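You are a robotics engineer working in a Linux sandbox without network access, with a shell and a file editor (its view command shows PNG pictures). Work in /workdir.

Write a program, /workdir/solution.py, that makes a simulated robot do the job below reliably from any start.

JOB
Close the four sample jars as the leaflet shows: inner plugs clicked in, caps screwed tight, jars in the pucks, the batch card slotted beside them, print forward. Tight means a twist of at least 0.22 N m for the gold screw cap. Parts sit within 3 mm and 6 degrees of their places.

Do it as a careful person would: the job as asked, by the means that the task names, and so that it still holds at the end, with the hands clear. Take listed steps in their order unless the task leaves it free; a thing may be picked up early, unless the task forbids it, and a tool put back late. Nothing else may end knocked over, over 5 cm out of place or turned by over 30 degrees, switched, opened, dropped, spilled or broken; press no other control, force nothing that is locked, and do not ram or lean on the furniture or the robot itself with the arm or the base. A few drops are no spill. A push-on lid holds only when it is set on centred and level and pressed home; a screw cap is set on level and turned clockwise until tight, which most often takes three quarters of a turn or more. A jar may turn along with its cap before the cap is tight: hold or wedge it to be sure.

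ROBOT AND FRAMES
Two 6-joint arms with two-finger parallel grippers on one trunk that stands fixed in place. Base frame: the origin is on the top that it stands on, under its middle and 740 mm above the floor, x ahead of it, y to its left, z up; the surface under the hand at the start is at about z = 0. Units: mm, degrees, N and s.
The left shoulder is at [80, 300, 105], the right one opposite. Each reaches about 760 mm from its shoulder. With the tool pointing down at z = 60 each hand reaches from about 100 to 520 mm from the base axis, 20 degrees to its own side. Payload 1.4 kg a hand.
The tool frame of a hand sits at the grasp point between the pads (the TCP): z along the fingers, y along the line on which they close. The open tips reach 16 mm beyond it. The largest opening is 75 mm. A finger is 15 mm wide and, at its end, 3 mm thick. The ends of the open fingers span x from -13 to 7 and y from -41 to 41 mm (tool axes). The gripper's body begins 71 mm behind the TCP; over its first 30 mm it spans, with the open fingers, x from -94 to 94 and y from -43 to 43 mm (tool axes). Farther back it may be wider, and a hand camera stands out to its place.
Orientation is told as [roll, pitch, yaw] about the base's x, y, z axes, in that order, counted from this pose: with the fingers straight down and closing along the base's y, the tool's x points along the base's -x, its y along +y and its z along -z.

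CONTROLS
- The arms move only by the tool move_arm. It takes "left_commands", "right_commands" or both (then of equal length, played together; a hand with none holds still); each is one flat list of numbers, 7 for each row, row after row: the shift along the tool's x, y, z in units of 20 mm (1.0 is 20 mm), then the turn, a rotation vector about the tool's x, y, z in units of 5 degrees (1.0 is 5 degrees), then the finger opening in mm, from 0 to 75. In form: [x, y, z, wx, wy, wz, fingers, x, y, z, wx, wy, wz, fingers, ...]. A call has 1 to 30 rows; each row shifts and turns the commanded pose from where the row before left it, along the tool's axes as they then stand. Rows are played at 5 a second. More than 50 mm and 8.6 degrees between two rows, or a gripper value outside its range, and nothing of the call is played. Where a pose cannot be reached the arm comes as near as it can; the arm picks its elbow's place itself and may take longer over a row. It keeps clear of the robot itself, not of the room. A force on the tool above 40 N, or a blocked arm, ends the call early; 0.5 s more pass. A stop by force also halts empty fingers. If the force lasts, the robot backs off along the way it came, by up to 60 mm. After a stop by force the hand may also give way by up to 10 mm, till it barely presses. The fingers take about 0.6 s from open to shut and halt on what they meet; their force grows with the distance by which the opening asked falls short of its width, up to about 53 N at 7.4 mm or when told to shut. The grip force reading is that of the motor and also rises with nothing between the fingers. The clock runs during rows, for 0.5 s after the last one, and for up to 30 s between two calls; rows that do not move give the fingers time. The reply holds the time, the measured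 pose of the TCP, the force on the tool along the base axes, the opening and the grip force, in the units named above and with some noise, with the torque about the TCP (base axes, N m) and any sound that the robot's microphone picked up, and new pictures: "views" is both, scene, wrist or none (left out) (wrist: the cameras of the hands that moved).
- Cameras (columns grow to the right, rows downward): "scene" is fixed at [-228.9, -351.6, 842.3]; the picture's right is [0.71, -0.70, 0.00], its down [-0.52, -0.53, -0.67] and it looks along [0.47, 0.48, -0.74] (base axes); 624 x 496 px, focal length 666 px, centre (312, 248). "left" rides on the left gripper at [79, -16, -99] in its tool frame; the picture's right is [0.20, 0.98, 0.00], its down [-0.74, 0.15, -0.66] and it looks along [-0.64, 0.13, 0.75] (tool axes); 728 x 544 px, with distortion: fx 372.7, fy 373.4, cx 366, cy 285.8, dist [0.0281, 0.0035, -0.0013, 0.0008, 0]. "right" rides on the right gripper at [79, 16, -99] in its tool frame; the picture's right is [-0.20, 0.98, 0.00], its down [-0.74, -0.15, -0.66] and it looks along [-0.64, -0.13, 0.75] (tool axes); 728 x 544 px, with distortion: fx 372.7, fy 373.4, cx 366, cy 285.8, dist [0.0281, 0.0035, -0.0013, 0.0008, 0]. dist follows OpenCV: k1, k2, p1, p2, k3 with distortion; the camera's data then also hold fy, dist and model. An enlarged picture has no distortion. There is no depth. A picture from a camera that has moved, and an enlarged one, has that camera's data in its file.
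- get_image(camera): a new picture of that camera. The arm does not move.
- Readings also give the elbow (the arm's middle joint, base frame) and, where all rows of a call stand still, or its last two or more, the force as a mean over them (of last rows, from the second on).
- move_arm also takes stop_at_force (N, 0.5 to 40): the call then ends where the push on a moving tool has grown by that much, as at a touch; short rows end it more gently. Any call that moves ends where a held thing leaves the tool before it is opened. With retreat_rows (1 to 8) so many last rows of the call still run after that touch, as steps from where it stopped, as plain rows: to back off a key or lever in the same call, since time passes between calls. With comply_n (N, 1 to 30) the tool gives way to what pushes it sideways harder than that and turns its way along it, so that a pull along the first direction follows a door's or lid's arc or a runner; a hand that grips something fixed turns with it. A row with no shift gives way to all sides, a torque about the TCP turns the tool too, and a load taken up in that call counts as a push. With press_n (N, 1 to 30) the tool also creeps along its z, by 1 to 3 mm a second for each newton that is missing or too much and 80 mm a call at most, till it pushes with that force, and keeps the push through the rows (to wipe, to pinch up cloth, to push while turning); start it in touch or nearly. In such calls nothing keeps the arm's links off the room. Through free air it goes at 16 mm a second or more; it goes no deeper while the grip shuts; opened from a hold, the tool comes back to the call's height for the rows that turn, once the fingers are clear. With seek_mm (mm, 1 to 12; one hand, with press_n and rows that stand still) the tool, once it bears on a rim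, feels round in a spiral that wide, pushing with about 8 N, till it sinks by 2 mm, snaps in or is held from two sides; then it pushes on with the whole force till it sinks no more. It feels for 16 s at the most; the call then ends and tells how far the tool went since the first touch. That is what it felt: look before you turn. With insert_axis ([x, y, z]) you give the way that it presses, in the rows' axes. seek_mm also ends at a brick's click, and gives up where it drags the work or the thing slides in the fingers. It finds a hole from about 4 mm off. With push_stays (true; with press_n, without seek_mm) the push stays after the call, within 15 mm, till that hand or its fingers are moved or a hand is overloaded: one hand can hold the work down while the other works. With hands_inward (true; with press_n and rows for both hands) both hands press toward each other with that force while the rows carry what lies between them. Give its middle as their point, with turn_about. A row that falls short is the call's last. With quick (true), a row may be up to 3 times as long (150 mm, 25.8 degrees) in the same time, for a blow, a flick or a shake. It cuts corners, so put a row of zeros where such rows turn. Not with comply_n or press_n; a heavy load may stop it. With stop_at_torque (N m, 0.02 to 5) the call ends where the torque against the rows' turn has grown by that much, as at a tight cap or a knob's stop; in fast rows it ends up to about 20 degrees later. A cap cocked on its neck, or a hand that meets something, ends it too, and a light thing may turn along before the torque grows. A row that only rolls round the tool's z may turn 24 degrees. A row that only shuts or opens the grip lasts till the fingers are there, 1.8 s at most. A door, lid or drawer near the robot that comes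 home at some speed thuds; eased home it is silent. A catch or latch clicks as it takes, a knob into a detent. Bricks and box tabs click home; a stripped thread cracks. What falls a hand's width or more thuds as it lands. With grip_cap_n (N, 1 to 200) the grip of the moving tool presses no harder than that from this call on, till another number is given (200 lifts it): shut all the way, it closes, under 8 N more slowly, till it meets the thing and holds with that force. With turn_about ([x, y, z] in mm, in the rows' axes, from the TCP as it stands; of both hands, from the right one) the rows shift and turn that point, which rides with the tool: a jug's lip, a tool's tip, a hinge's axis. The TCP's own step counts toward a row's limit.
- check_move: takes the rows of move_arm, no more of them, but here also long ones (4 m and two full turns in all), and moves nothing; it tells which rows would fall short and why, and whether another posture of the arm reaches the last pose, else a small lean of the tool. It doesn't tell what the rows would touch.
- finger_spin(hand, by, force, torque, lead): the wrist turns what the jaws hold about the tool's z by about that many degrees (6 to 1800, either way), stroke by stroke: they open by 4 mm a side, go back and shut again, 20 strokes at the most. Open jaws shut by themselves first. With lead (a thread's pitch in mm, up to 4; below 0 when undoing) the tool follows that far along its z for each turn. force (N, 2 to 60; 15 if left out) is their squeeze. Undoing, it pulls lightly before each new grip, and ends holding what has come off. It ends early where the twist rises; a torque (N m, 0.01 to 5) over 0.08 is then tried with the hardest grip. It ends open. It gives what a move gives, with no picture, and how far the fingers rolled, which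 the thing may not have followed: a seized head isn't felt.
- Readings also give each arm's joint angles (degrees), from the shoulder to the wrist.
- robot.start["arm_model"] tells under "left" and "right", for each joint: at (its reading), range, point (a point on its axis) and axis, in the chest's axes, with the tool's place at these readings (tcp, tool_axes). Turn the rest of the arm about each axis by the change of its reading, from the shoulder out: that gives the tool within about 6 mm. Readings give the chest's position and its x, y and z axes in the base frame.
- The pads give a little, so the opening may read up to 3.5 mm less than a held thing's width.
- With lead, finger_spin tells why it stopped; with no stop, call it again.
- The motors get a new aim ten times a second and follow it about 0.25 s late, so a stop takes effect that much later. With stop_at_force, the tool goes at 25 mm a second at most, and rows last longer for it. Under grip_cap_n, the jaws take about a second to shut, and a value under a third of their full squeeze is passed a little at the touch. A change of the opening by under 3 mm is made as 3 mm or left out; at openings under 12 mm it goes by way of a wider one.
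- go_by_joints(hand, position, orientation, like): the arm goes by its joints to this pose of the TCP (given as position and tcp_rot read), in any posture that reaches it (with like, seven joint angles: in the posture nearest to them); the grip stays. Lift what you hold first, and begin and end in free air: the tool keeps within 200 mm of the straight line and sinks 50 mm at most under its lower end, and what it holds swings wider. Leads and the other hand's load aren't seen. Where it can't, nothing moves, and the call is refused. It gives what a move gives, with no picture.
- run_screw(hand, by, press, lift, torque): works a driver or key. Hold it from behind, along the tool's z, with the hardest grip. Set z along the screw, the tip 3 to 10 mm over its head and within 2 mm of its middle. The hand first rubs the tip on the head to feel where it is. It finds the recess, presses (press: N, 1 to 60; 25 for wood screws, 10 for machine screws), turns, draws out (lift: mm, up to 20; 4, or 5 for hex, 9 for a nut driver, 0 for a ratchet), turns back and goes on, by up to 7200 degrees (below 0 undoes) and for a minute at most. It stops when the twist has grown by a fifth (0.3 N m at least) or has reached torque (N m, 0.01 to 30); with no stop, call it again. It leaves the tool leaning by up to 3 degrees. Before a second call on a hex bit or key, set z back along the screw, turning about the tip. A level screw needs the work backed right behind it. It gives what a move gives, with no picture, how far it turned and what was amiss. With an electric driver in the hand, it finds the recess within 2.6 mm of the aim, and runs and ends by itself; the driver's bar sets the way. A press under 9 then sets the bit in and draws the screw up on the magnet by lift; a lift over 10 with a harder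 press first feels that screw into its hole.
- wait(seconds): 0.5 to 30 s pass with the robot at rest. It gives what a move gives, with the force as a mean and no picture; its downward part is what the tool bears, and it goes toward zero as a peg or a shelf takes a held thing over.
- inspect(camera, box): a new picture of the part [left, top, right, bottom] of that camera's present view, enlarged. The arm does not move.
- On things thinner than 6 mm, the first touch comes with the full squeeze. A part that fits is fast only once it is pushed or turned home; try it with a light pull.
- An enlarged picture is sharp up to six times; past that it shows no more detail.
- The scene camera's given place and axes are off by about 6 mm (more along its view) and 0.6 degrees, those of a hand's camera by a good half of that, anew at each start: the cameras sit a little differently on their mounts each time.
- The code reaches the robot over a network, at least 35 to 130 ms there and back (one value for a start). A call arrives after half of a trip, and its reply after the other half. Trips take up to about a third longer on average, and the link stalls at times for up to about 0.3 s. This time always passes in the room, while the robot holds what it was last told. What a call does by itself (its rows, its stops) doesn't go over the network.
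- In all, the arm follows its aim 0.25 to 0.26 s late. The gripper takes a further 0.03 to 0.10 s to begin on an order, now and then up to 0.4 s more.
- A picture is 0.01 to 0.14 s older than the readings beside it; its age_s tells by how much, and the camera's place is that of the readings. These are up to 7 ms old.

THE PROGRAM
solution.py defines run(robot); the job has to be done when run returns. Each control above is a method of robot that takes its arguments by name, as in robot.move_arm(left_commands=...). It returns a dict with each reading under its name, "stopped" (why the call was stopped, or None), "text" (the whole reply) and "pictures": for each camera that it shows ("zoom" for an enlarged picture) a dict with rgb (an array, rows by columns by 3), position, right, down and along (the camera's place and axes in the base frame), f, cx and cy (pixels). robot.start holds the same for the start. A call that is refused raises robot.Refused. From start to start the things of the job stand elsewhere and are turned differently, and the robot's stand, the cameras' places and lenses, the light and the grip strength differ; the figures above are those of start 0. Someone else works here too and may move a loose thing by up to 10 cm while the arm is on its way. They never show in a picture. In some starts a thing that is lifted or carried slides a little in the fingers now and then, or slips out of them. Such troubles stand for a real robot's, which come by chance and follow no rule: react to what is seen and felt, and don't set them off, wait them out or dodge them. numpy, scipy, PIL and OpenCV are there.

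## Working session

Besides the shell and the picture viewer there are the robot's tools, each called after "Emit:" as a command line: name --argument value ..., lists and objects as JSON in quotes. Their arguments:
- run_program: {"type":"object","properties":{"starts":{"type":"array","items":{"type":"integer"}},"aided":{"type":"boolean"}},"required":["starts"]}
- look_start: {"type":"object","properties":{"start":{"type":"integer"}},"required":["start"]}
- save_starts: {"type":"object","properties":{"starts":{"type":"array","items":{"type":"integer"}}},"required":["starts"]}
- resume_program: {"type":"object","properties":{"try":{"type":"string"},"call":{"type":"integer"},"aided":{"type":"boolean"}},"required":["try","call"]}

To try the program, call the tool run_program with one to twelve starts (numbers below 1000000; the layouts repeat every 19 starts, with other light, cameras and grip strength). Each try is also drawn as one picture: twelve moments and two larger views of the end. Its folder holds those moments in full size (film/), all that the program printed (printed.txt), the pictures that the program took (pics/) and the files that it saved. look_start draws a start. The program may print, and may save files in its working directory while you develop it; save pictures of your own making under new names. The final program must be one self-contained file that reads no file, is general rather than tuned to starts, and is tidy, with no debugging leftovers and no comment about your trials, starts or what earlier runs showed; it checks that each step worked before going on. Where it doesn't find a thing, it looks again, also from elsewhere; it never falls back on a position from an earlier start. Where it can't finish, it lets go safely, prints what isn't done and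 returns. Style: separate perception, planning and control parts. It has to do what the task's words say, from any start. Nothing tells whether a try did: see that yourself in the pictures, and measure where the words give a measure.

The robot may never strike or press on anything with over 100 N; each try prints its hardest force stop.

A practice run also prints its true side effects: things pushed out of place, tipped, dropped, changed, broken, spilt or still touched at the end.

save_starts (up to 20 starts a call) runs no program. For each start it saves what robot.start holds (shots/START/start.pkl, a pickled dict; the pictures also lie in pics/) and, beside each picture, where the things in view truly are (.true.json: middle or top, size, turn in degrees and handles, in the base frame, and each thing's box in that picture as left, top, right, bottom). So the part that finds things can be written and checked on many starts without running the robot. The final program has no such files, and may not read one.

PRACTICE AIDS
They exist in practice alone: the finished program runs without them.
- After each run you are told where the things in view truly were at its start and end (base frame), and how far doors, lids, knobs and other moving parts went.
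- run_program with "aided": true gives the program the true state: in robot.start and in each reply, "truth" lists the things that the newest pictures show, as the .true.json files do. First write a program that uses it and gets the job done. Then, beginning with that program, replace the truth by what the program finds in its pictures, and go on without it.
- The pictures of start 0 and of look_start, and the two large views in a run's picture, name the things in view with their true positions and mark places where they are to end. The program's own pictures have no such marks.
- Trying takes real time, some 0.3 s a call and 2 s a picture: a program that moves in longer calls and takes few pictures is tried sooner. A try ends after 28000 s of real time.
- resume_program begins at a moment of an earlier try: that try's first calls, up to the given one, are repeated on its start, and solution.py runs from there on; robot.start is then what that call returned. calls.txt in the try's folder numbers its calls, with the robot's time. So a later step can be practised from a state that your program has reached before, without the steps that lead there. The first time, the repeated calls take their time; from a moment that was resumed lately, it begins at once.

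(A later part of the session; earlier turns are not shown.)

Emit:
run_program --starts '[300,301,302,303,304,305,306,307,308,309,310,311]'

```text
start 300: the program ran to its end; ended at 1080 s after 735 calls; force stops 0; side effects: none; picture: runs/063_start300/film.png
truly, at the start (base frame, mm): sample jar middle [245.0, 99.0, 21.0], turned -82.0 degrees; sample jar middle [169.0, 66.0, 21.0], turned -171.0 degrees; batch card middle [481.0, -341.0, 47.0], turned -74.0 degrees; white inner plug middle [253.0, 308.0, 24.0], turned -89.0 degrees; gold screw cap middle [178.0, -104.0, 11.0], turned -68.0 degrees; white inner plug middle [254.0, 242.0, 24.0], turned -89.0 degrees; gold screw cap middle [265.0, -375.0, 11.0], turned -152.0 degrees; white inner plug middle [319.0, 309.0, 24.0], turned -89.0 degrees; gold screw cap middle [280.0, -182.0, 11.0], turned -67.0 degrees; white inner plug middle [320.0, 243.0, 24.0], turned -89.0 degrees; gold screw cap middle [378.0, -315.0, 11.0], turned -92.0 degrees; card stand middle [481.0, -341.0, 14.0], turned -74.0 degrees; plug board middle [287.0, 276.0, 10.0], turned -89.0 degrees; leaflet middle [617.0, 83.0, 133.0], turned -80.0 degrees; red tote middle [700.0, 520.0, 45.0], turned -86.0 degrees
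truly, at the end (base frame, mm): sample jar middle [420.0, 82.0, 51.0], turned 131.0 degrees; sample jar middle [419.0, -86.0, 51.0], turned 138.0 degrees; sample jar middle [419.0, 166.0, 51.0], turned 45.0 degrees; sample jar middle [420.0, -1.0, 51.0], turned 130.0 degrees; batch card middle [420.0, -171.0, 47.0], turned -90.0 degrees; white inner plug middle [419.0, -86.0, 70.0], turned -94.0 degrees; gold screw cap middle [419.0, 166.0, 68.0], turned -86.0 degrees; white inner plug middle [420.0, -1.0, 70.0], turned 106.0 degrees; gold screw cap middle [419.0, -86.0, 68.0], turned 103.0 degrees; gold screw cap middle [420.0, 82.0, 68.0], turned -77.0 degrees; gold screw cap middle [420.0, -1.0, 68.0], turned -103.0 degrees; plug board middle [287.0, 276.0, 10.0], turned -89.0 degrees; card stand middle [481.0, -341.0, 14.0], turned -74.0 degrees
the jar of puck 2: the left arm lost the jar
the jar of puck 3: a jar was no longer where it had been seen
cap 1 is tight at 0.29 N m
cap 2 is tight at 0.31 N m
cap 3 is tight at 0.30 N m
cap 4 is tight at 0.29 N m

start 301: the program ran to its end; ended at 1165 s after 763 calls; force stops 0; side effects: none; picture: runs/063_start301/film.png
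truly, at the start (base frame, mm): sample jar middle [217.0, 106.0, 21.0], turned -93.0 degrees; sample jar middle [300.0, 65.0, 21.0], turned -68.0 degrees; sample jar middle [204.0, -22.0, 21.0], turned -29.0 degrees; batch card middle [537.0, -290.0, 47.0], turned -97.0 degrees; white inner plug middle [193.0, 264.0, 24.0], turned -90.0 degrees; gold screw cap middle [209.0, -203.0, 11.0], turned -66.0 degrees; white inner plug middle [192.0, 198.0, 24.0], turned -90.0 degrees; gold screw cap middle [175.0, -313.0, 11.0], turned 60.0 degrees; white inner plug middle [259.0, 264.0, 24.0], turned -90.0 degrees; gold screw cap middle [310.0, -199.0, 11.0], turned 162.0 degrees; white inner plug middle [258.0, 198.0, 24.0], turned -90.0 degrees; gold screw cap middle [435.0, -311.0, 11.0], turned 99.0 degrees; card stand middle [537.0, -290.0, 14.0], turned -97.0 degrees; plug board middle [225.0, 231.0, 10.0], turned -90.0 degrees; leaflet middle [596.0, 0.0, 133.0], turned -90.0 degrees; red tote middle [700.0, 520.0, 45.0], turned -86.0 degrees
truly, at the end (base frame, mm): sample jar middle [420.0, 82.0, 51.0], turned 133.0 degrees; sample jar middle [419.0, -2.0, 51.0], turned -175.0 degrees; sample jar middle [420.0, -85.0, 51.0], turned 83.0 degrees; batch card middle [420.0, -173.0, 47.0], turned -90.0 degrees; white inner plug middle [420.0, -85.0, 70.0], turned 13.0 degrees; gold screw cap middle [419.0, -2.0, 68.0], turned -57.0 degrees; white inner plug middle [419.0, -2.0, 70.0], turned 159.0 degrees; gold screw cap middle [420.0, -85.0, 68.0], turned 24.0 degrees; gold screw cap middle [420.0, 167.0, 68.0], turned 177.0 degrees; gold screw cap middle [420.0, 82.0, 68.0], turned 120.0 degrees; plug board middle [225.0, 231.0, 10.0], turned -90.0 degrees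; card stand middle [537.0, -289.0, 14.0], turned -97.0 degrees
the jar of puck 1: the left arm lost the jar
the plug of puck 4: the left arm lost the plug
cap 1 is tight at 0.37 N m
cap 2 is tight at 0.39 N m
cap 3 is tight at 0.35 N m
cap 4 is tight at 0.33 N m

start 302: the program ran to its end; ended at 954 s after 656 calls; force stops 0; side effects: none; picture: runs/063_start302/film.png
truly, at the start (base frame, mm): sample jar middle [164.0, 140.0, 21.0], turned -168.0 degrees; sample jar middle [290.0, 93.0, 21.0], turned -80.0 degrees; sample jar middle [123.0, 49.0, 21.0], turned 178.0 degrees; sample jar middle [304.0, 11.0, 21.0], turned 19.0 degrees; batch card middle [459.0, -244.0, 47.0], turned -112.0 degrees; white inner plug middle [217.0, 322.0, 24.0], turned -80.0 degrees; gold screw cap middle [214.0, -149.0, 11.0], turned -141.0 degrees; white inner plug middle [229.0, 257.0, 24.0], turned -80.0 degrees; gold screw cap middle [104.0, -108.0, 11.0], turned 108.0 degrees; white inner plug middle [282.0, 334.0, 24.0], turned -80.0 degrees; white inner plug middle [294.0, 269.0, 24.0], turned -80.0 degrees; gold screw cap middle [336.0, -193.0, 11.0], turned -78.0 degrees; card stand middle [459.0, -244.0, 14.0], turned -112.0 degrees; plug board middle [256.0, 295.0, 10.0], turned -80.0 degrees; leaflet middle [661.0, 45.0, 133.0], turned -85.0 degrees
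truly, at the end (base frame, mm): sample jar middle [420.0, 98.0, 51.0], turned 28.0 degrees; sample jar middle [419.0, 182.0, 51.0], turned 125.0 degrees; sample jar middle [419.0, 266.0, 51.0], turned 57.0 degrees; sample jar middle [420.0, 14.0, 51.0], turned -131.0 degrees; batch card middle [420.0, -71.0, 47.0], turned -90.0 degrees; gold screw cap middle [419.0, 266.0, 68.0], turned -118.0 degrees; gold screw cap middle [420.0, 98.0, 68.0], turned 150.0 degrees; gold screw cap middle [419.0, 182.0, 68.0], turned 94.0 degrees; gold screw cap middle [420.0, 14.0, 68.0], turned -84.0 degrees; plug board middle [256.0, 295.0, 10.0], turned -80.0 degrees; card stand middle [458.0, -243.0, 14.0], turned -112.0 degrees
cap 1 is tight at 0.38 N m
cap 2 is tight at 0.32 N m
cap 3 is tight at 0.40 N m
cap 4 is tight at 0.35 N m

start 303: the program ran to its end; ended at 996 s after 675 calls; force stops 0; side effects: none; picture: runs/063_start303/film.png
truly, at the start (base frame, mm): sample jar middle [138.0, 125.0, 21.0], turned -34.0 degrees; sample jar middle [303.0, 139.0, 21.0], turned 59.0 degrees; sample jar middle [175.0, 34.0, 21.0], turned 61.0 degrees; sample jar middle [310.0, -22.0, 21.0], turned -11.0 degrees; batch card middle [541.0, -206.0, 47.0], turned -96.0 degrees; white inner plug middle [236.0, 336.0, 24.0], turned -81.0 degrees; gold screw cap middle [221.0, -106.0, 11.0], turned -45.0 degrees; white inner plug middle [246.0, 271.0, 24.0], turned -81.0 degrees; gold screw cap middle [231.0, -200.0, 11.0], turned 147.0 degrees; white inner plug middle [301.0, 347.0, 24.0], turned -81.0 degrees; gold screw cap middle [452.0, -190.0, 11.0], turned 20.0 degrees; white inner plug middle [312.0, 282.0, 24.0], turned -81.0 degrees; gold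 screw cap middle [386.0, -310.0, 11.0], turned -167.0 degrees; plug board middle [274.0, 309.0, 10.0], turned -81.0 degrees; card stand middle [541.0, -206.0, 14.0], turned -96.0 degrees; leaflet middle [652.0, 132.0, 133.0], turned -110.0 degrees
truly, at the end (base frame, mm): sample jar middle [420.0, 98.0, 51.0], turned -144.0 degrees; sample jar middle [420.0, 183.0, 51.0], turned -103.0 degrees; sample jar middle [420.0, 266.0, 51.0], turned -69.0 degrees; sample jar middle [420.0, 14.0, 51.0], turned -150.0 degrees; batch card middle [420.0, -71.0, 47.0], turned -90.0 degrees; gold screw cap middle [420.0, 266.0, 68.0], turned -8.0 degrees; gold screw cap middle [420.0, 183.0, 68.0], turned 144.0 degrees; gold screw cap middle [420.0, 14.0, 68.0], turned 19.0 degrees; gold screw cap middle [420.0, 98.0, 68.0], turned -141.0 degrees; plug board middle [274.0, 309.0, 10.0], turned -81.0 degrees
cap 1 is tight at 0.38 N m
cap 2 is tight at 0.40 N m
the cap of puck 3: a cap was no longer where it had been seen
cap 3 is tight at 0.33 N m
cap 4 is tight at 0.39 N m

start 304: the program ran to its end; ended at 1000 s after 670 calls; force stops 0; side effects: none; picture: runs/063_start304/film.png
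truly, at the start (base frame, mm): sample jar middle [252.0, 96.0, 21.0], turned 75.0 degrees; sample jar middle [336.0, 122.0, 21.0], turned -65.0 degrees; sample jar middle [164.0, 10.0, 21.0], turned 106.0 degrees; sample jar middle [281.0, -8.0, 21.0], turned -142.0 degrees; batch card middle [479.0, -231.0, 47.0], turned -121.0 degrees; white inner plug middle [252.0, 378.0, 24.0], turned -96.0 degrees; gold screw cap middle [120.0, -80.0, 11.0], turned 8.0 degrees; white inner plug middle [244.0, 312.0, 24.0], turned -96.0 degrees; gold screw cap middle [196.0, -183.0, 11.0], turned -4.0 degrees; white inner plug middle [317.0, 370.0, 24.0], turned -96.0 degrees; gold screw cap middle [353.0, -156.0, 11.0], turned -110.0 degrees; white inner plug middle [310.0, 305.0, 24.0], turned -96.0 degrees; gold screw cap middle [384.0, -259.0, 11.0], turned 74.0 degrees; card stand middle [479.0, -231.0, 14.0], turned -121.0 degrees; plug board middle [281.0, 341.0, 10.0], turned -96.0 degrees; leaflet middle [628.0, 124.0, 133.0], turned -95.0 degrees
truly, at the end (base frame, mm): sample jar middle [420.0, 182.0, 51.0], turned -57.0 degrees; sample jar middle [420.0, 15.0, 51.0], turned 127.0 degrees; sample jar middle [420.0, 266.0, 51.0], turned -23.0 degrees; sample jar middle [419.0, 99.0, 51.0], turned 55.0 degrees; batch card middle [420.0, -72.0, 47.0], turned -90.0 degrees; gold screw cap middle [420.0, 266.0, 68.0], turned 71.0 degrees; gold screw cap middle [420.0, 15.0, 68.0], turned -63.0 degrees; gold screw cap middle [420.0, 182.0, 68.0], turned -113.0 degrees; gold screw cap middle [419.0, 99.0, 68.0], turned 79.0 degrees; plug board middle [281.0, 341.0, 10.0], turned -96.0 degrees; card stand middle [479.0, -231.0, 14.0], turned -121.0 degrees
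cap 1 is tight at 0.33 N m
cap 2 is tight at 0.34 N m
cap 3 is tight at 0.29 N m
cap 4 is tight at 0.37 N m

start 305: the program ran to its end; ended at 1067 s after 718 calls; force stops 0; side effects: none; picture: runs/063_start305/film.png
truly, at the start (base frame, mm): sample jar middle [251.0, 345.0, 21.0], turned 159.0 degrees; sample jar middle [338.0, 294.0, 21.0], turned -155.0 degrees; sample jar middle [239.0, 227.0, 21.0], turned 94.0 degrees; sample jar middle [326.0, 185.0, 21.0], turned -49.0 degrees; white inner plug middle [205.0, 538.0, 24.0], turned -67.0 degrees; white inner plug middle [231.0, 478.0, 24.0], turned -67.0 degrees; gold screw cap middle [135.0, -6.0, 11.0], turned 26.0 degrees; white inner plug middle [266.0, 564.0, 24.0], turned -67.0 degrees; gold screw cap middle [237.0, 78.0, 11.0], turned -146.0 degrees; white inner plug middle [292.0, 503.0, 24.0], turned -67.0 degrees; gold screw cap middle [352.0, 27.0, 11.0], turned -136.0 degrees; leaflet middle [662.0, 338.0, 133.0], turned -96.0 degrees; plug board middle [248.0, 521.0, 10.0], turned -67.0 degrees; card stand middle [495.0, -6.0, 14.0], turned -113.0 degrees
truly, at the end (base frame, mm): sample jar middle [420.0, 299.0, 51.0], turned -77.0 degrees; sample jar middle [419.0, 466.0, 51.0], turned 112.0 degrees; sample jar middle [421.0, 214.0, 51.0], turned -91.0 degrees; sample jar middle [420.0, 383.0, 51.0], turned -131.0 degrees; batch card middle [420.0, 129.0, 47.0], turned -90.0 degrees; gold screw cap middle [421.0, 214.0, 68.0], turned 169.0 degrees; gold screw cap middle [420.0, 383.0, 68.0], turned 71.0 degrees; gold screw cap middle [419.0, 466.0, 68.0], turned -100.0 degrees; gold screw cap middle [420.0, 299.0, 68.0], turned -152.0 degrees;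 plug board middle [248.0, 521.0, 10.0], turned -67.0 degrees
the plug of puck 3: the left arm lost the plug
cap 1 is tight at 0.36 N m
cap 2 is tight at 0.33 N m
cap 3 is tight at 0.34 N m
cap 4 is tight at 0.30 N m

start 306: the program ran to its end; ended at 1062 s after 675 calls; force stops 0; side effects: none; picture: runs/063_start306/film.png
truly, at the start (base frame, mm): sample jar middle [216.0, 106.0, 21.0], turned -51.0 degrees; sample jar middle [311.0, 50.0, 21.0], turned 144.0 degrees; sample jar middle [167.0, -12.0, 21.0], turned 117.0 degrees; sample jar middle [277.0, -41.0, 21.0], turned 13.0 degrees; batch card middle [516.0, -274.0, 47.0], turned -67.0 degrees; white inner plug middle [197.0, 266.0, 24.0], turned -90.0 degrees; gold screw cap middle [132.0, -141.0, 11.0], turned 79.0 degrees; white inner plug middle [197.0, 200.0, 24.0], turned -90.0 degrees; gold screw cap middle [165.0, -323.0, 11.0], turned -157.0 degrees; white inner plug middle [263.0, 266.0, 24.0], turned -90.0 degrees; gold screw cap middle [315.0, -196.0, 11.0], turned -86.0 degrees; white inner plug middle [263.0, 200.0, 24.0], turned -90.0 degrees; gold screw cap middle [214.0, -207.0, 11.0], turned -88.0 degrees; card stand middle [516.0, -274.0, 14.0], turned -67.0 degrees; plug board middle [230.0, 233.0, 10.0], turned -90.0 degrees; leaflet middle [632.0, 48.0, 133.0], turned -81.0 degrees
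truly, at the end (base frame, mm): sample jar middle [420.0, 167.0, 51.0], turned 122.0 degrees; sample jar middle [420.0, -86.0, 51.0], turned 4.0 degrees; sample jar middle [421.0, 82.0, 51.0], turned -5.0 degrees; sample jar middle [419.0, -2.0, 51.0], turned -116.0 degrees; batch card middle [420.0, -172.0, 47.0], turned -90.0 degrees; white inner plug middle [420.0, -86.0, 70.0], turned 61.0 degrees; gold screw cap middle [421.0, 82.0, 68.0], turned 74.0 degrees; white inner plug middle [419.0, -2.0, 70.0], turned 165.0 degrees; gold screw cap middle [420.0, -86.0, 68.0], turned -77.0 degrees; gold screw cap middle [420.0, 167.0, 68.0], turned -106.0 degrees; gold screw cap middle [419.0, -2.0, 68.0], turned -77.0 degrees; plug board middle [230.0, 233.0, 10.0], turned -90.0 degrees; card stand middle [516.0, -274.0, 14.0], turned -67.0 degrees
cap 1 is tight at 0.31 N m
cap 2 is tight at 0.30 N m
cap 3 is tight at 0.41 N m
the cap of puck 4: a cap was no longer where it had been seen
cap 4 is tight at 0.39 N m

start 307: the program ran to its end; ended at 992 s after 649 calls; force stops 0; side effects: none; picture: runs/063_start307/film.png
truly, at the start (base frame, mm): sample jar middle [204.0, 78.0, 21.0], turned -122.0 degrees; sample jar middle [308.0, 48.0, 21.0], turned -64.0 degrees; sample jar middle [178.0, -29.0, 21.0], turned 123.0 degrees; sample jar middle [273.0, -57.0, 21.0], turned -34.0 degrees; batch card middle [426.0, -315.0, 47.0], turned -83.0 degrees; white inner plug middle [271.0, 302.0, 24.0], turned -121.0 degrees; gold screw cap middle [229.0, -149.0, 11.0], turned 49.0 degrees; white inner plug middle [237.0, 246.0, 24.0], turned -121.0 degrees; white inner plug middle [327.0, 268.0, 24.0], turned -121.0 degrees; gold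 screw cap middle [319.0, -149.0, 11.0], turned -81.0 degrees; white inner plug middle [293.0, 212.0, 24.0], turned -121.0 degrees; gold screw cap middle [294.0, -266.0, 11.0], turned -129.0 degrees; card stand middle [426.0, -315.0, 14.0], turned -83.0 degrees; plug board middle [282.0, 257.0, 10.0], turned -121.0 degrees; leaflet middle [640.0, -58.0, 133.0], turned -105.0 degrees; red tote middle [700.0, 520.0, 45.0], turned -86.0 degrees
truly, at the end (base frame, mm): sample jar middle [421.0, 167.0, 51.0], turned 79.0 degrees; sample jar middle [420.0, -85.0, 51.0], turned 154.0 degrees; sample jar middle [420.0, 83.0, 51.0], turned -3.0 degrees; sample jar middle [420.0, -3.0, 51.0], turned 171.0 degrees; batch card middle [420.0, -172.0, 47.0], turned -90.0 degrees; gold screw cap middle [421.0, 167.0, 68.0], turned 39.0 degrees; white inner plug middle [420.0, -85.0, 70.0], turned 32.0 degrees; gold screw cap middle [420.0, 83.0, 68.0], turned -80.0 degrees; white inner plug middle [420.0, -3.0, 70.0], turned 70.0 degrees; gold screw cap middle [420.0, -3.0, 68.0], turned -126.0 degrees; plug board middle [282.0, 257.0, 10.0], turned -121.0 degrees; card stand middle [426.0, -315.0, 14.0], turned -83.0 degrees
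the jar of puck 3: a jar was no longer where it had been seen
cap 1 is tight at 0.35 N m
cap 2 is tight at 0.35 N m
cap 3 is tight at 0.43 N m
cap 4 is tight at 0.44 N m

start 308: the program ran to its end; ended at 1107 s after 704 calls; force stops 0; side effects: none; picture: runs/063_start308/film.png
truly, at the start (base frame, mm): sample jar middle [255.0, -38.0, 21.0], turned -21.0 degrees; sample jar middle [337.0, 15.0, 21.0], turned 82.0 degrees; sample jar middle [219.0, 68.0, 21.0], turned 94.0 degrees; sample jar middle [342.0, -109.0, 21.0], turned -12.0 degrees; batch card middle [475.0, -299.0, 47.0], turned -67.0 degrees; white inner plug middle [231.0, 263.0, 24.0], turned -97.0 degrees; gold screw cap middle [181.0, -172.0, 11.0], turned 94.0 degrees; white inner plug middle [222.0, 198.0, 24.0], turned -97.0 degrees; gold screw cap middle [197.0, -296.0, 11.0], turned -152.0 degrees; white inner plug middle [296.0, 255.0, 24.0], turned -97.0 degrees; gold screw cap middle [296.0, -205.0, 11.0], turned -89.0 degrees; white inner plug middle [288.0, 190.0, 24.0], turned -97.0 degrees; gold screw cap middle [372.0, -314.0, 11.0], turned -20.0 degrees; card stand middle [475.0, -299.0, 14.0], turned -67.0 degrees; plug board middle [259.0, 226.0, 10.0], turned -97.0 degrees; leaflet middle [625.0, 128.0, 133.0], turned -72.0 degrees
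truly, at the end (base frame, mm): sample jar middle [421.0, 82.0, 51.0], turned -167.0 degrees; sample jar middle [419.0, -86.0, 51.0], turned -6.0 degrees; sample jar middle [419.0, 166.0, 51.0], turned -50.0 degrees; sample jar middle [420.0, -2.0, 51.0], turned -126.0 degrees; batch card middle [420.0, -171.0, 47.0], turned -90.0 degrees; white inner plug middle [419.0, -86.0, 70.0], turned 24.0 degrees; gold screw cap middle [420.0, -2.0, 68.0], turned 86.0 degrees; white inner plug middle [420.0, -2.0, 70.0], turned 136.0 degrees; gold screw cap middle [419.0, -86.0, 68.0], turned -134.0 degrees; gold screw cap middle [419.0, 166.0, 68.0], turned -73.0 degrees; gold screw cap middle [421.0, 82.0, 68.0], turned 3.0 degrees; plug board middle [259.0, 226.0, 10.0], turned -97.0 degrees; card stand middle [474.0, -299.0, 14.0], turned -67.0 degrees
cap 1 is tight at 0.34 N m
cap 2 is tight at 0.35 N m
cap 3 is tight at 0.36 N m
cap 4 is tight at 0.38 N m

start 309: the program ran to its end; ended at 908 s after 641 calls; force stops 0; side effects: none; picture: runs/063_start309/film.png
truly, at the start (base frame, mm): sample jar middle [201.0, 360.0, 21.0], turned -113.0 degrees; sample jar middle [342.0, 305.0, 21.0], turned 46.0 degrees; sample jar middle [224.0, 206.0, 21.0], turned -101.0 degrees; sample jar middle [301.0, 146.0, 21.0], turned 1.0 degrees; batch card middle [500.0, -28.0, 47.0], turned -115.0 degrees; white inner plug middle [224.0, 517.0, 24.0], turned -82.0 degrees; gold screw cap middle [216.0, 55.0, 11.0], turned 166.0 degrees; white inner plug middle [234.0, 452.0, 24.0], turned -82.0 degrees; gold screw cap middle [222.0, -83.0, 11.0], turned -132.0 degrees; white inner plug middle [290.0, 526.0, 24.0], turned -82.0 degrees; gold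 screw cap middle [330.0, 38.0, 11.0], turned -89.0 degrees; white inner plug middle [299.0, 461.0, 24.0], turned -82.0 degrees; gold screw cap middle [314.0, -104.0, 11.0], turned 172.0 degrees; leaflet middle [659.0, 280.0, 133.0], turned -110.0 degrees; plug board middle [262.0, 489.0, 10.0], turned -82.0 degrees; card stand middle [500.0, -28.0, 14.0], turned -115.0 degrees
truly, at the end (base frame, mm): sample jar middle [421.0, 248.0, 51.0], turned -60.0 degrees; sample jar middle [421.0, 164.0, 51.0], turned -152.0 degrees; sample jar middle [421.0, 332.0, 51.0], turned 176.0 degrees; sample jar middle [419.0, 416.0, 51.0], turned -67.0 degrees; batch card middle [420.0, 79.0, 47.0], turned -90.0 degrees; gold screw cap middle [419.0, 416.0, 68.0], turned -147.0 degrees; gold screw cap middle [421.0, 248.0, 68.0], turned -155.0 degrees; gold screw cap middle [421.0, 332.0, 68.0], turned -97.0 degrees; gold screw cap middle [421.0, 164.0, 68.0], turned -179.0 degrees; plug board middle [262.0, 489.0, 10.0], turned -82.0 degrees
cap 1 is tight at 0.30 N m
cap 2 is tight at 0.29 N m
cap 3 is tight at 0.30 N m
cap 4 is tight at 0.33 N m

start 310: the program ran to its end; ended at 970 s after 683 calls; force stops 0; side effects: none; picture: runs/063_start310/film.png
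truly, at the start (base frame, mm): sample jar middle [197.0, 430.0, 21.0], turned -33.0 degrees; sample jar middle [347.0, 325.0, 21.0], turned 60.0 degrees; sample jar middle [167.0, 280.0, 21.0], turned -165.0 degrees; sample jar middle [302.0, 211.0, 21.0], turned -10.0 degrees; batch card middle [429.0, -45.0, 47.0], turned -80.0 degrees; white inner plug middle [297.0, 617.0, 24.0], turned -110.0 degrees; gold screw cap middle [123.0, 176.0, 11.0], turned 46.0 degrees; white inner plug middle [275.0, 554.0, 24.0], turned -110.0 degrees; gold screw cap middle [213.0, -1.0, 11.0], turned -84.0 degrees; white inner plug middle [360.0, 594.0, 24.0], turned -110.0 degrees; gold screw cap middle [229.0, 133.0, 11.0], turned -86.0 degrees; white inner plug middle [337.0, 532.0, 24.0], turned -110.0 degrees; gold screw cap middle [312.0, 20.0, 11.0], turned -120.0 degrees; leaflet middle [640.0, 380.0, 133.0], turned -96.0 degrees; card stand middle [429.0, -45.0, 14.0], turned -80.0 degrees; plug board middle [316.0, 575.0, 10.0], turned -110.0 degrees
truly, at the end (base frame, mm): sample jar middle [419.0, 382.0, 51.0], turned 177.0 degrees; sample jar middle [421.0, 299.0, 51.0], turned -139.0 degrees; sample jar middle [420.0, 214.0, 51.0], turned -68.0 degrees; sample jar middle [419.0, 466.0, 51.0], turned -74.0 degrees; batch card middle [420.0, 129.0, 47.0], turned -90.0 degrees; gold screw cap middle [420.0, 214.0, 68.0], turned 19.0 degrees; gold screw cap middle [419.0, 382.0, 68.0], turned -37.0 degrees; gold screw cap middle [419.0, 466.0, 68.0], turned -48.0 degrees; gold screw cap middle [421.0, 299.0, 68.0], turned -114.0 degrees; plug board middle [316.0, 575.0, 10.0], turned -110.0 degrees; leaflet middle [640.0, 380.0, 133.0], turned -96.0 degrees
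the jar of puck 1: the left arm lost the jar
the jar of puck 1: a jar was no longer where it had been seen
cap 1 is tight at 0.46 N m
cap 2 is tight at 0.36 N m
cap 3 is tight at 0.38 N m
cap 4 is tight at 0.33 N m

start 311: the program ran to its end; ended at 898 s after 636 calls; force stops 0; side effects: none; picture: runs/063_start311/film.png
truly, at the start (base frame, mm): sample jar middle [259.0, 249.0, 21.0], turned -90.0 degrees; sample jar middle [338.0, 312.0, 21.0], turned -58.0 degrees; sample jar middle [207.0, 338.0, 21.0], turned 15.0 degrees; sample jar middle [333.0, 142.0, 21.0], turned -53.0 degrees; batch card middle [437.0, -64.0, 47.0], turned -100.0 degrees; gold screw cap middle [106.0, 86.0, 11.0], turned -99.0 degrees; white inner plug middle [252.0, 464.0, 24.0], turned -88.0 degrees; gold screw cap middle [203.0, 49.0, 11.0], turned -43.0 degrees; white inner plug middle [315.0, 532.0, 24.0], turned -88.0 degrees; gold screw cap middle [310.0, 51.0, 11.0], turned -90.0 degrees; white inner plug middle [317.0, 466.0, 24.0], turned -88.0 degrees; gold screw cap middle [266.0, -69.0, 11.0], turned 102.0 degrees; plug board middle [283.0, 498.0, 10.0], turned -88.0 degrees; card stand middle [437.0, -64.0, 14.0], turned -100.0 degrees; leaflet middle [661.0, 231.0, 133.0], turned -84.0 degrees
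truly, at the end (base frame, mm): sample jar middle [420.0, 333.0, 51.0], turned -174.0 degrees; sample jar middle [419.0, 417.0, 51.0], turned -163.0 degrees; sample jar middle [419.0, 165.0, 51.0], turned 133.0 degrees; sample jar middle [419.0, 248.0, 51.0], turned 106.0 degrees; batch card middle [420.0, 79.0, 47.0], turned -90.0 degrees; gold screw cap middle [420.0, 333.0, 68.0], turned -89.0 degrees; gold screw cap middle [419.0, 417.0, 68.0], turned 7.0 degrees; gold screw cap middle [419.0, 248.0, 68.0], turned -98.0 degrees; gold screw cap middle [419.0, 165.0, 68.0], turned 103.0 degrees; plug board middle [283.0, 498.0, 10.0], turned -88.0 degrees
cap 1 is tight at 0.40 N m
cap 2 is tight at 0.40 N m
cap 3 is tight at 0.36 N m
the cap of puck 4: a cap was no longer where it had been seen
cap 4 is tight at 0.37 N m
```

View /workdir/runs/063_start307/film.png

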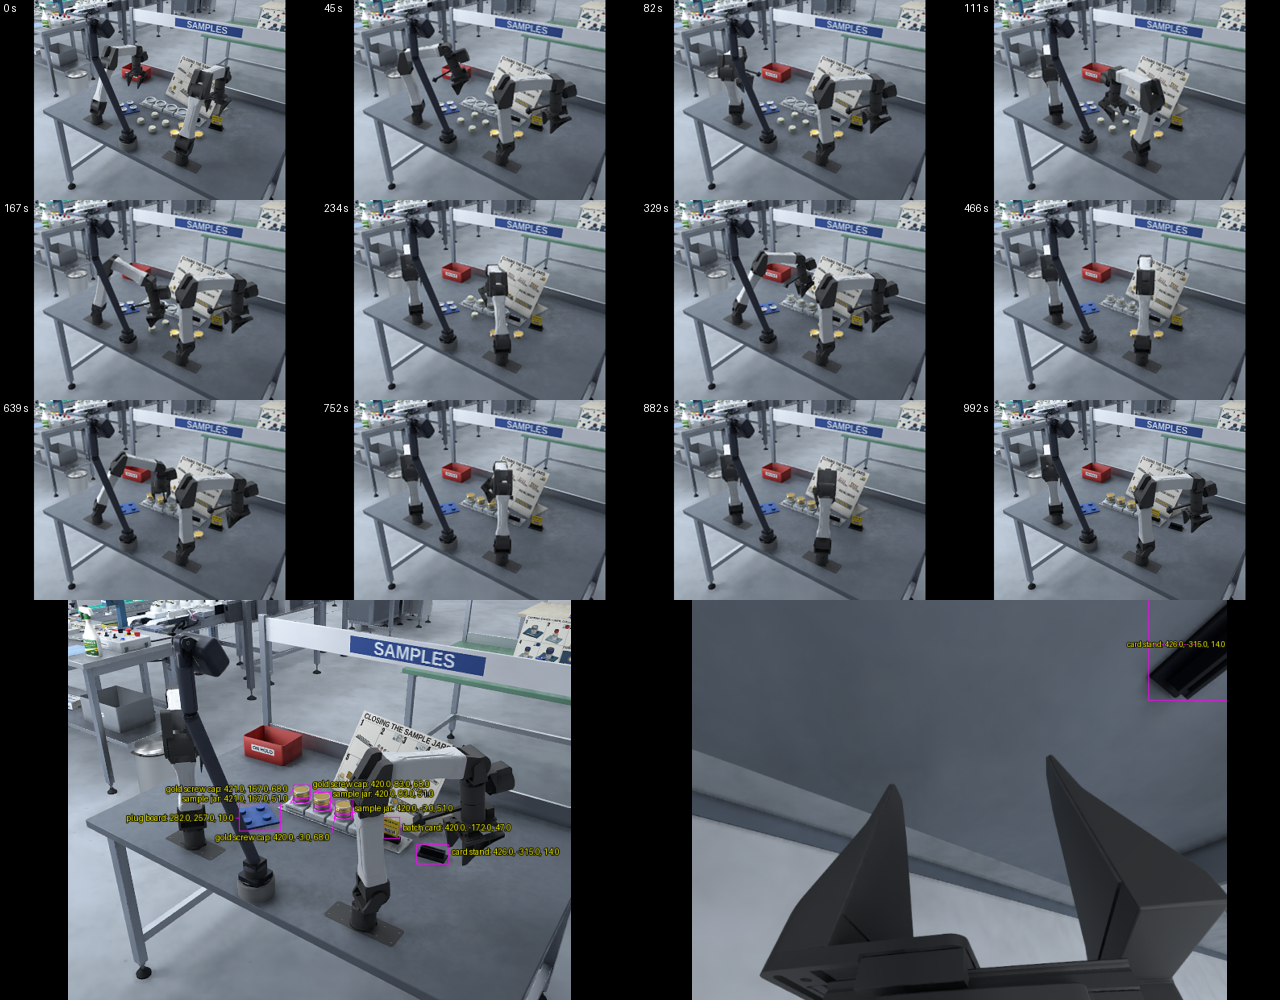

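View /workdir/runs/063_start301/film.png

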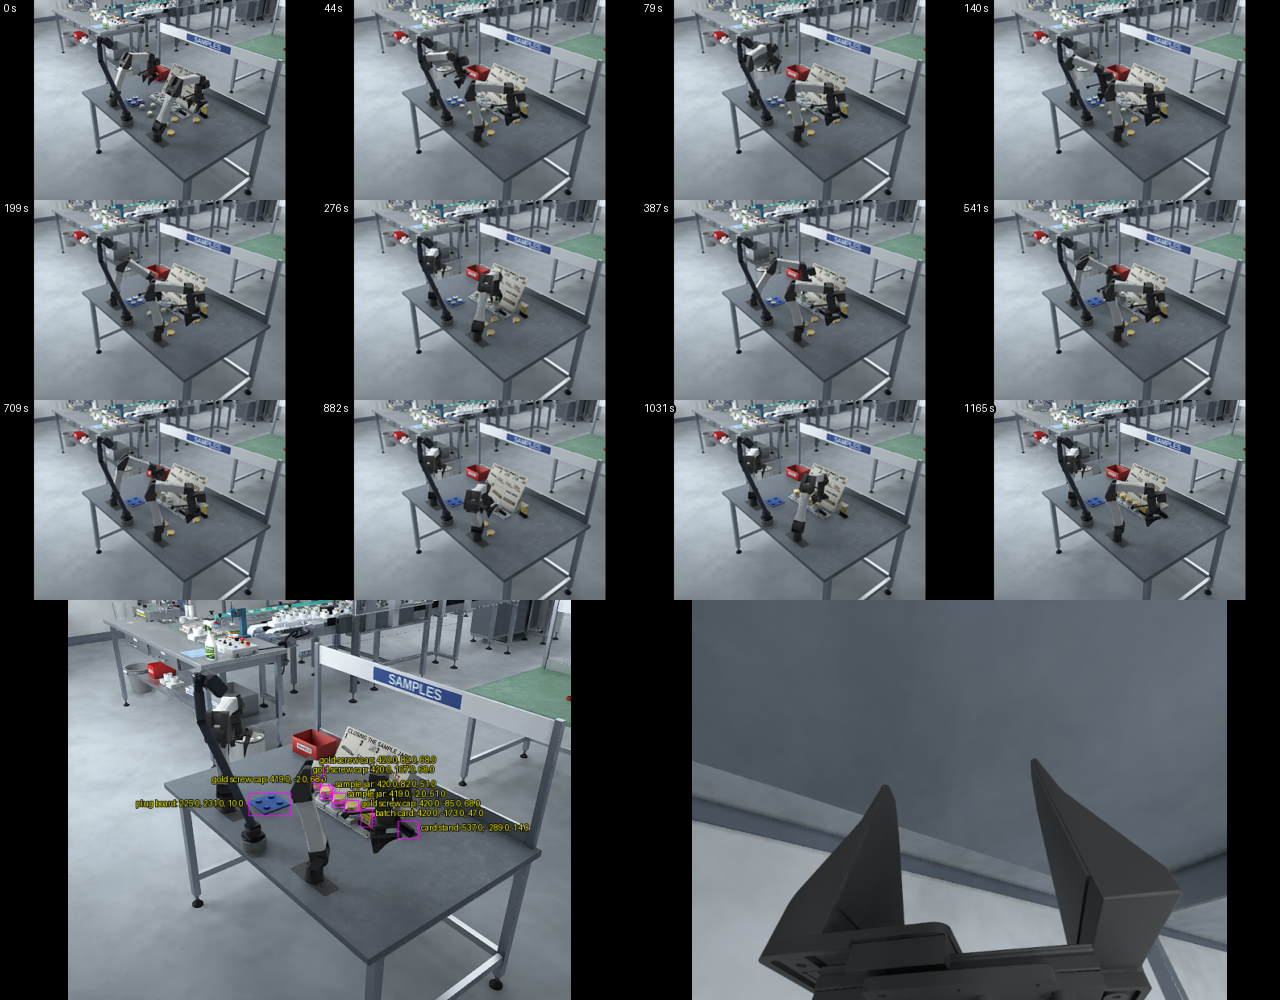

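```bash
cd /workdir && ls runs/063_start307 runs/063_start307/film && ls runs/063_start307/pics | tail -5 && tail -5 runs/063_start307/calls.txt | cut -c1-300
```

```text
runs/063_start307:
calls.txt
film
film.png
pics
printed.txt
solution.py

runs/063_start307/film:
00_0s.png
01_45s.png
02_82s.png
03_111s.png
04_167s.png
05_234s.png
06_329s.png
07_466s.png
08_639s.png
09_752s.png
10_882s.png
11_992s.png
685_right.png
687_right.json
687_right.png
702_right.json
702_right.png
645 980.2 s move_arm
646 982.1 s move_arm
647 986.7 s move_arm
648 986.8 s get_image
649 992.3 s move_arm
```

```bash
cd /workdir && sed -n 1,400p src/90_job.py 2>/dev/null || ls src
```

```text
# =============================================================================
# The job, in the leaflet's order
# =============================================================================

TIGHT = 0.22                # N m
SLANT = 30.0                # degrees by which a push from the upright wedges a jar in its puck


class Job:
    """Jars into the pucks, plugs, caps, card. Each step checks its result and may be tried again."""

    TRIES = 6
    PLUG_FORCES = (34, 38)
    RUNNING_FORCES = (14, 14, 14)
    TIGHTENING_FORCES = (36, 36, 38, 38, 38)

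    def __init__(self, robot):
        self.hands = Hands(robot)
        self.scene, self.link = self.hands.scene, self.hands.link
        self.clicked = set()    # the pucks whose plugs were heard to click in
        self.undone = []

    def do(self):
        self.hands.calibrate()
        self.hands.survey()
        pucks = range(len(PUCKS))
        for what, step in (("jar", self.set_jar), ("plug", self.fit_plug), ("cap", self.screw_cap)):
            pucks = [index for index in pucks if self.attempt(f"the {what} of puck {index + 1}", step, index)]
        self.attempt("the batch card", self.slot_card)

    def attempt(self, what, step, *arguments):
        for _ in range(self.TRIES):
            try:
                step(*arguments)
                return True
            except Trouble as trouble:
                reason = trouble
                print(f"{what}: {reason}")
            with contextlib.suppress(Trouble):
                self.hands.recover()
        self.undone.append(f"{what} ({reason})")
        return False

    def finish(self):
        """Leave the hands empty and clear, and tell what is not done."""
        for arm in self.hands.arms:
            with contextlib.suppress(Trouble):
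                if arm.load and arm.load.kind is CARD:
                    self.hands.put_card_back(arm)
            with contextlib.suppress(Trouble):
                if arm.load:
                    self.hands.put_aside(arm)
            with contextlib.suppress(Trouble):
                self.hands.park(arm)
        for what in self.undone:
            print(f"Not done: {what}")

    # ---- checking a place in the rack

    def find_at_seat(self, arm, kind, index):
        """The pose of the part at a place in the rack; if it looks amiss, it is looked at from other sides."""
        views = itertools.chain([self.hands.look(arm)], self.hands.views_of(self.scene.seat(kind, index), 130.0))
        amiss = []
        for view in views:
            part = self.scene.measure_seated(view, kind, index)
            if part is not None and self.scene.lies_well(part, kind, index):
                return part
            amiss += [] if part is None else [part]
            if len(amiss) == (1 if kind is PLUG else 2):
                break
        if not amiss:
            self.scene.seated.remove((kind, index))
            self.hands.look_for(kind, levelled(self.scene.seat(kind, index), 0.0))
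            raise Trouble(f"the {kind.name} is not to be seen at its place")
        return amiss[-1]

    def check_seated(self, arm, kind, index):
        """A part that does not lie well counts as loose again, and is the next to be picked up."""
        part = self.find_at_seat(arm, kind, index)
        if not self.scene.lies_well(part, kind, index):
            self.scene.seated.remove((kind, index))
            self.scene.things.append(Thing(kind, part, 1.0))
            raise Trouble(f"the {kind.name} does not lie well at its place")

    def stand_over(self, kind, index, grips, strokes=(0.0,), least_margin=LEAST_MARGIN):
        """Bring the nearer hand over a part in the rack; returns the arm, its stance and the stroke it has room for."""
        seat = self.scene.seat(kind, index)
        arm, opening = self.hands.nearest(seat), kind.grip_opening
        for stroke, grip in itertools.product(strokes, grips):
            for stance in stances_at(arm, self.scene, seat, grip, opening, finger_hover(kind), stroke, least_margin):
                arm.opening = opening
                self.hands.travel(arm, leaned_into_reach(arm, stance.tool(45.0))[0])
                return arm, stance, stroke
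        raise Trouble(f"no hand gets at the {kind.name}")

    # ---- jars

    def set_jar(self, index):
        seat = self.scene.seat(JAR, index)
        arm = self.hands.nearest(seat)
        if (JAR, index) not in self.scene.seated:
            arm = self.hands.fetch(JAR, seat)
            self.hands.set_down_round(arm, seat)
            self.scene.seated.append((JAR, index))
            self.hands.let_go(arm)
        self.check_seated(arm, JAR, index)

    # ---- plugs

    def fit_plug(self, index):
        if (PLUG, index) not in self.scene.seated:
            seat = self.scene.seat(PLUG, index)
            arm = self.hands.fetch(PLUG, seat)
            self.link.heard()
            self.hands.set_down_round(arm, seat)
            self.scene.seated.append((PLUG, index))
            self.hands.let_go(arm)
        grips = [fingertip_on(PLUG_HEIGHT * UP, hand_rotation(0.0, lean)) for lean in (12, 19, 26, 33)]
        for _ in range(4):
            arm, stance, _ = self.stand_over(PLUG, index, grips, least_margin=3 * LEAST_MARGIN)
            plug = self.find_at_seat(arm, PLUG, index)
            if self.scene.lies_well(plug, PLUG, index):
                return self.press_plug(arm, stance, index)
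            self.straighten_plug(arm, stance, plug)
        raise Trouble("the plug does not lie level in the jar's mouth")

    def fingertip_over(self, arm, stance, point):
        """Shut the fingers and hold their tip just over a point; returns the pose in which it touches."""
        touching = fingertip_on(point, stance.tool()[:3, :3])
        if distance_and_angle(arm.tool, touching)[1] > 10.0:
            self.hands.travel(arm, leaned_into_reach(arm, raised(touching, 40.0))[0])
        arm.set_fingers(0.0, 10.0)
        arm.move(raised(touching, HOVER + 3.0), stride=15.0)
        arm.settle(raised(touching, HOVER + 3.0), within=1.3)
        return touching

    def straighten_plug(self, arm, stance, plug):
        """Press the raised side of a crooked plug down on the jar's rim, and draw the plug into the mouth."""
        offset = (plug[:3, 3] - stance.part[:3, 3]) * [1, 1, 0]
        raised_side = direction(bearing(offset - 17.0 * plug[:3, 2]))
        point = stance.part[:3, 3] + offset + 15.0 * raised_side + (PLUG.entry + PLUG_HEIGHT) * UP
        flat = self.fingertip_over(arm, stance, point)
        centred = shifted(flat, -offset - 1.5 * raised_side - 3.5 * UP)
        arm.push([flat], -2.0 * UP, stride=3.0, rest=1)
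        arm.push([centred], -2.0 * UP - 1.5 * raised_side, stride=1.5, rest=1)
        arm.move(raised(centred, 3 * HOVER), stride=6.0)

    def press_plug(self, arm, stance, index):
        """Press firmly on the plug's middle with the shut fingers, and harder if it does not click in."""
        touching = self.fingertip_over(arm, stance, apply(stance.part, PLUG_HEIGHT * UP))
        arm.move(touching, stride=4.0, rest=1)
        for force in self.PLUG_FORCES:
            try:
                arm.push([touching], -force * UP, stride=5.0, rest=1)
            finally:
                if self.link.heard("snap", "click"):
                    self.clicked.add(index)
            if index in self.clicked:
                break
        arm.move(touching, raised(touching, 2 * HOVER), stride=12.0)
        if index not in self.clicked:
            raise Trouble("the plug did not click in")

    # ---- caps

    def screw_cap(self, index):
        if (CAP, index) not in self.scene.seated:
            seat = self.scene.seat(CAP, index)
            arm = self.hands.fetch(CAP, seat)
            stance = self.hands.set_down_round(arm, seat)
            self.scene.seated.append((CAP, index))
            self.turn_cap(arm, stance, CAP.first_turn, -7.0 * UP)
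            self.hands.let_go(arm)
        self.tighten_cap(index)

    def turn_cap(self, arm, stance, stroke, force):
        """One clockwise stroke under a push."""
        arm.push([stance.tool()], force, stride=8.0)
        arm.push([stance.tool(0.0, angle) for angle in np.linspace(0.0, stroke, math.ceil(stroke / 6.0))[1:]], force)
        arm.move(stance.tool(0.0, stroke), stride=12.0)

    def feel_twist(self, arm, stance, angles, force, enough=math.inf):
        """Turn clockwise step by step under a push; returns the mean twist felt over the last steps."""
        twists, last = [], angles[0]
        arm.push([stance.tool(0.0, last)], force, stride=8.0)
        for angle in angles[1:]:
            arm.push([stance.tool(0.0, (last + angle) / 2), stance.tool(0.0, angle)], force)
            twists.append(arm.twist_about(stance.part[:3, 3]))
            last = angle
            if len(twists) > 5 and np.mean(twists[-5:]) > enough:
                break
        arm.move(stance.tool(0.0, last), stride=12.0)
        return np.mean(twists[-5:])

    def regrip(self, arm, stance):
        """Take the open fingers back to the beginning of a stroke, and shut them on the cap."""
        arm.set_fingers(CAP.grip_opening)
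        turned = wrapped(bearing(stance.tool()[:3, 1]) - bearing(arm.tool[:3, 1]))
        arm.move(*(stance.tool(0.0, angle) for angle in np.linspace(turned, 0.0, 2 + int(abs(turned) / 7.5))[1:]))
        arm.settle(stance.tool(), within=1.3)
        self.hands.shut_on(arm, CAP, 200.0)

    def tighten_cap(self, index):
        """Screw the cap down, stroke by stroke; a slanting push holds the jar against the wall of its puck."""
        grips = [grip_in_part(CAP, lean) for lean in (30, 24)]
        arm, stance, stroke = self.stand_over(CAP, index, grips, (104.0, 80.0, 56.0))
        self.check_seated(arm, CAP, index)
        outward = direction(bearing(stance.part[:3, 3] - arm.foot))
        slanting = math.sin(math.radians(SLANT)) * outward - math.cos(math.radians(SLANT)) * UP
        angles, hover = np.arange(0.0, stroke + 1.0, 8.0), finger_hover(CAP)
        self.hands.travel(arm, stance.tool(hover))
        arm.settle(stance.tool(hover), within=1.8)
        self.hands.lower_round(arm, [stance.tool()])
        friction, twist = self.feel_twist(arm, stance, angles[:8], 0.0 * UP), 0.0
        self.link.heard()
        for force in self.RUNNING_FORCES:
            self.regrip(arm, stance)
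            self.turn_cap(arm, stance, stroke, force * slanting)
        for force in self.TIGHTENING_FORCES:
            if twist < TIGHT + 0.07:
                self.regrip(arm, stance)
                felt = self.feel_twist(arm, stance, angles, force * slanting, friction + TIGHT + 0.07)
                twist = max(twist, felt - friction)
        arm.set_fingers(CAP.grip_opening)
        self.hands.rise(arm, 45.0)
        self.check_seated(arm, CAP, index)
        if self.link.heard("crack"):
            self.undone.append(f"the thread of cap {index + 1}, which cracked")
        elif twist < TIGHT + 0.02:
            raise Trouble(f"the cap took a twist of only {twist:.2f} N m")
        print(f"cap {index + 1} is tight at {twist:.2f} N m")

    # ---- the card

    def slot_card(self):
        slot = self.scene.seat(CARD, 0)
        arm = self.hands.nearest(slot)
        if (CARD, 0) not in self.scene.seated:
            arm = self.hands.fetch(CARD, slot)
            self.hands.insert_card(arm, slot)
            self.scene.seated.append((CARD, 0))
            self.hands.let_go(arm)
        arm.opening = WIDEST
        self.hands.travel(arm, viewpoint(arm, slot[:3, 3] + 40.0 * UP, 110.0, least_lean=15.0))
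        self.check_seated(arm, CARD, 0)


def run(robot):
    job = Job(robot)
    try:
        job.do()
    except Trouble as trouble:
        job.undone.append(f"the job ({trouble})")
    job.finish()
```

```bash
cd /workdir && ls runs/063_start307/pics | grep png | wc -l; ls runs/063_start307/pics | grep png | tail -30 | tr '\n' ' '; echo; cat runs/063_start307/pics/687_right.json; echo; head -30 runs/063_start307/calls.txt
```

```text
89
328_right.png 340_left.png 342_left.png 354_left.png 356_left.png 368_left.png 417_left.png 420_left.png 422_left.png 432_left.png 434_left.png 451_left.png 504_left.png 509_right.png 511_right.png 519_right.png 521_right.png 534_right.png 584_right.png 587_right.png 589_right.png 599_right.png 601_right.png 615_right.png 671_right.png 675_right.png 677_right.png 685_right.png 687_right.png 702_right.png 
{"position": [433.6, -74.1, 156.3], "right": [0.9857, -0.1686, -0.0064], "down": [-0.0988, -0.6072, 0.7884], "along": [-0.1369, -0.7765, -0.6151], "f": 372.7, "cx": 366.0, "cy": 285.8, "fy": 373.4, "dist": [0.0281, 0.0035, -0.0013, 0.0008, 0], "model": "radial", "age_s": 0.042}
1 3.9 s move_arm
2 7.3 s move_arm
3 7.3 s get_image
4 17.5 s move_arm
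5 23.2 s move_arm
6 23.3 s get_image
7 32.9 s move_arm
8 33.0 s check_move
9 38.0 s move_arm
10 38.0 s get_image
11 41.3 s check_move
12 44.7 s move_arm
13 44.8 s get_image
14 47.7 s check_move
15 50.5 s move_arm
16 50.6 s get_image
17 52.5 s check_move
18 55.7 s move_arm
19 55.8 s get_image
20 57.6 s check_move
21 60.8 s move_arm
22 60.8 s get_image
23 62.5 s check_move
24 65.6 s move_arm
25 65.6 s get_image
26 67.4 s check_move
27 72.2 s move_arm
28 72.3 s get_image
29 73.4 s check_move
30 75.8 s move_arm
```

```bash
cd /workdir && cat > dev/lastpics.py <<'EOF'
import sys, glob, os
from PIL import Image, ImageDraw
run = sys.argv[1]
back = int(sys.argv[2]) if len(sys.argv) > 2 else 1
dirs = sorted(glob.glob(f'/workdir/runs/{run}_start*'))
W, H = 485, 362
sheet = Image.new('RGB', (W * 4, H * ((len(dirs) + 3) // 4)))
for i, d in enumerate(dirs):
    pics = sorted(glob.glob(d + '/pics/*.png'), key=lambda p: int(os.path.basename(p).split('_')[0]))
    p = pics[-back]
    im = Image.open(p).convert('RGB').resize((W, H))
    ImageDraw.Draw(im).text((5, 5), os.path.basename(d) + ' ' + os.path.basename(p), fill=(255, 255, 0))
    sheet.paste(im, ((i % 4) * W, (i // 4) * H))
sheet.save('/workdir/v/a.png')
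EOF
python dev/lastpics.py 063 1 && cp v/a.png v/last063.png && python dev/lastpics.py 063 7 && cp v/a.png v/cap063.png
```

```text
(no output)
```

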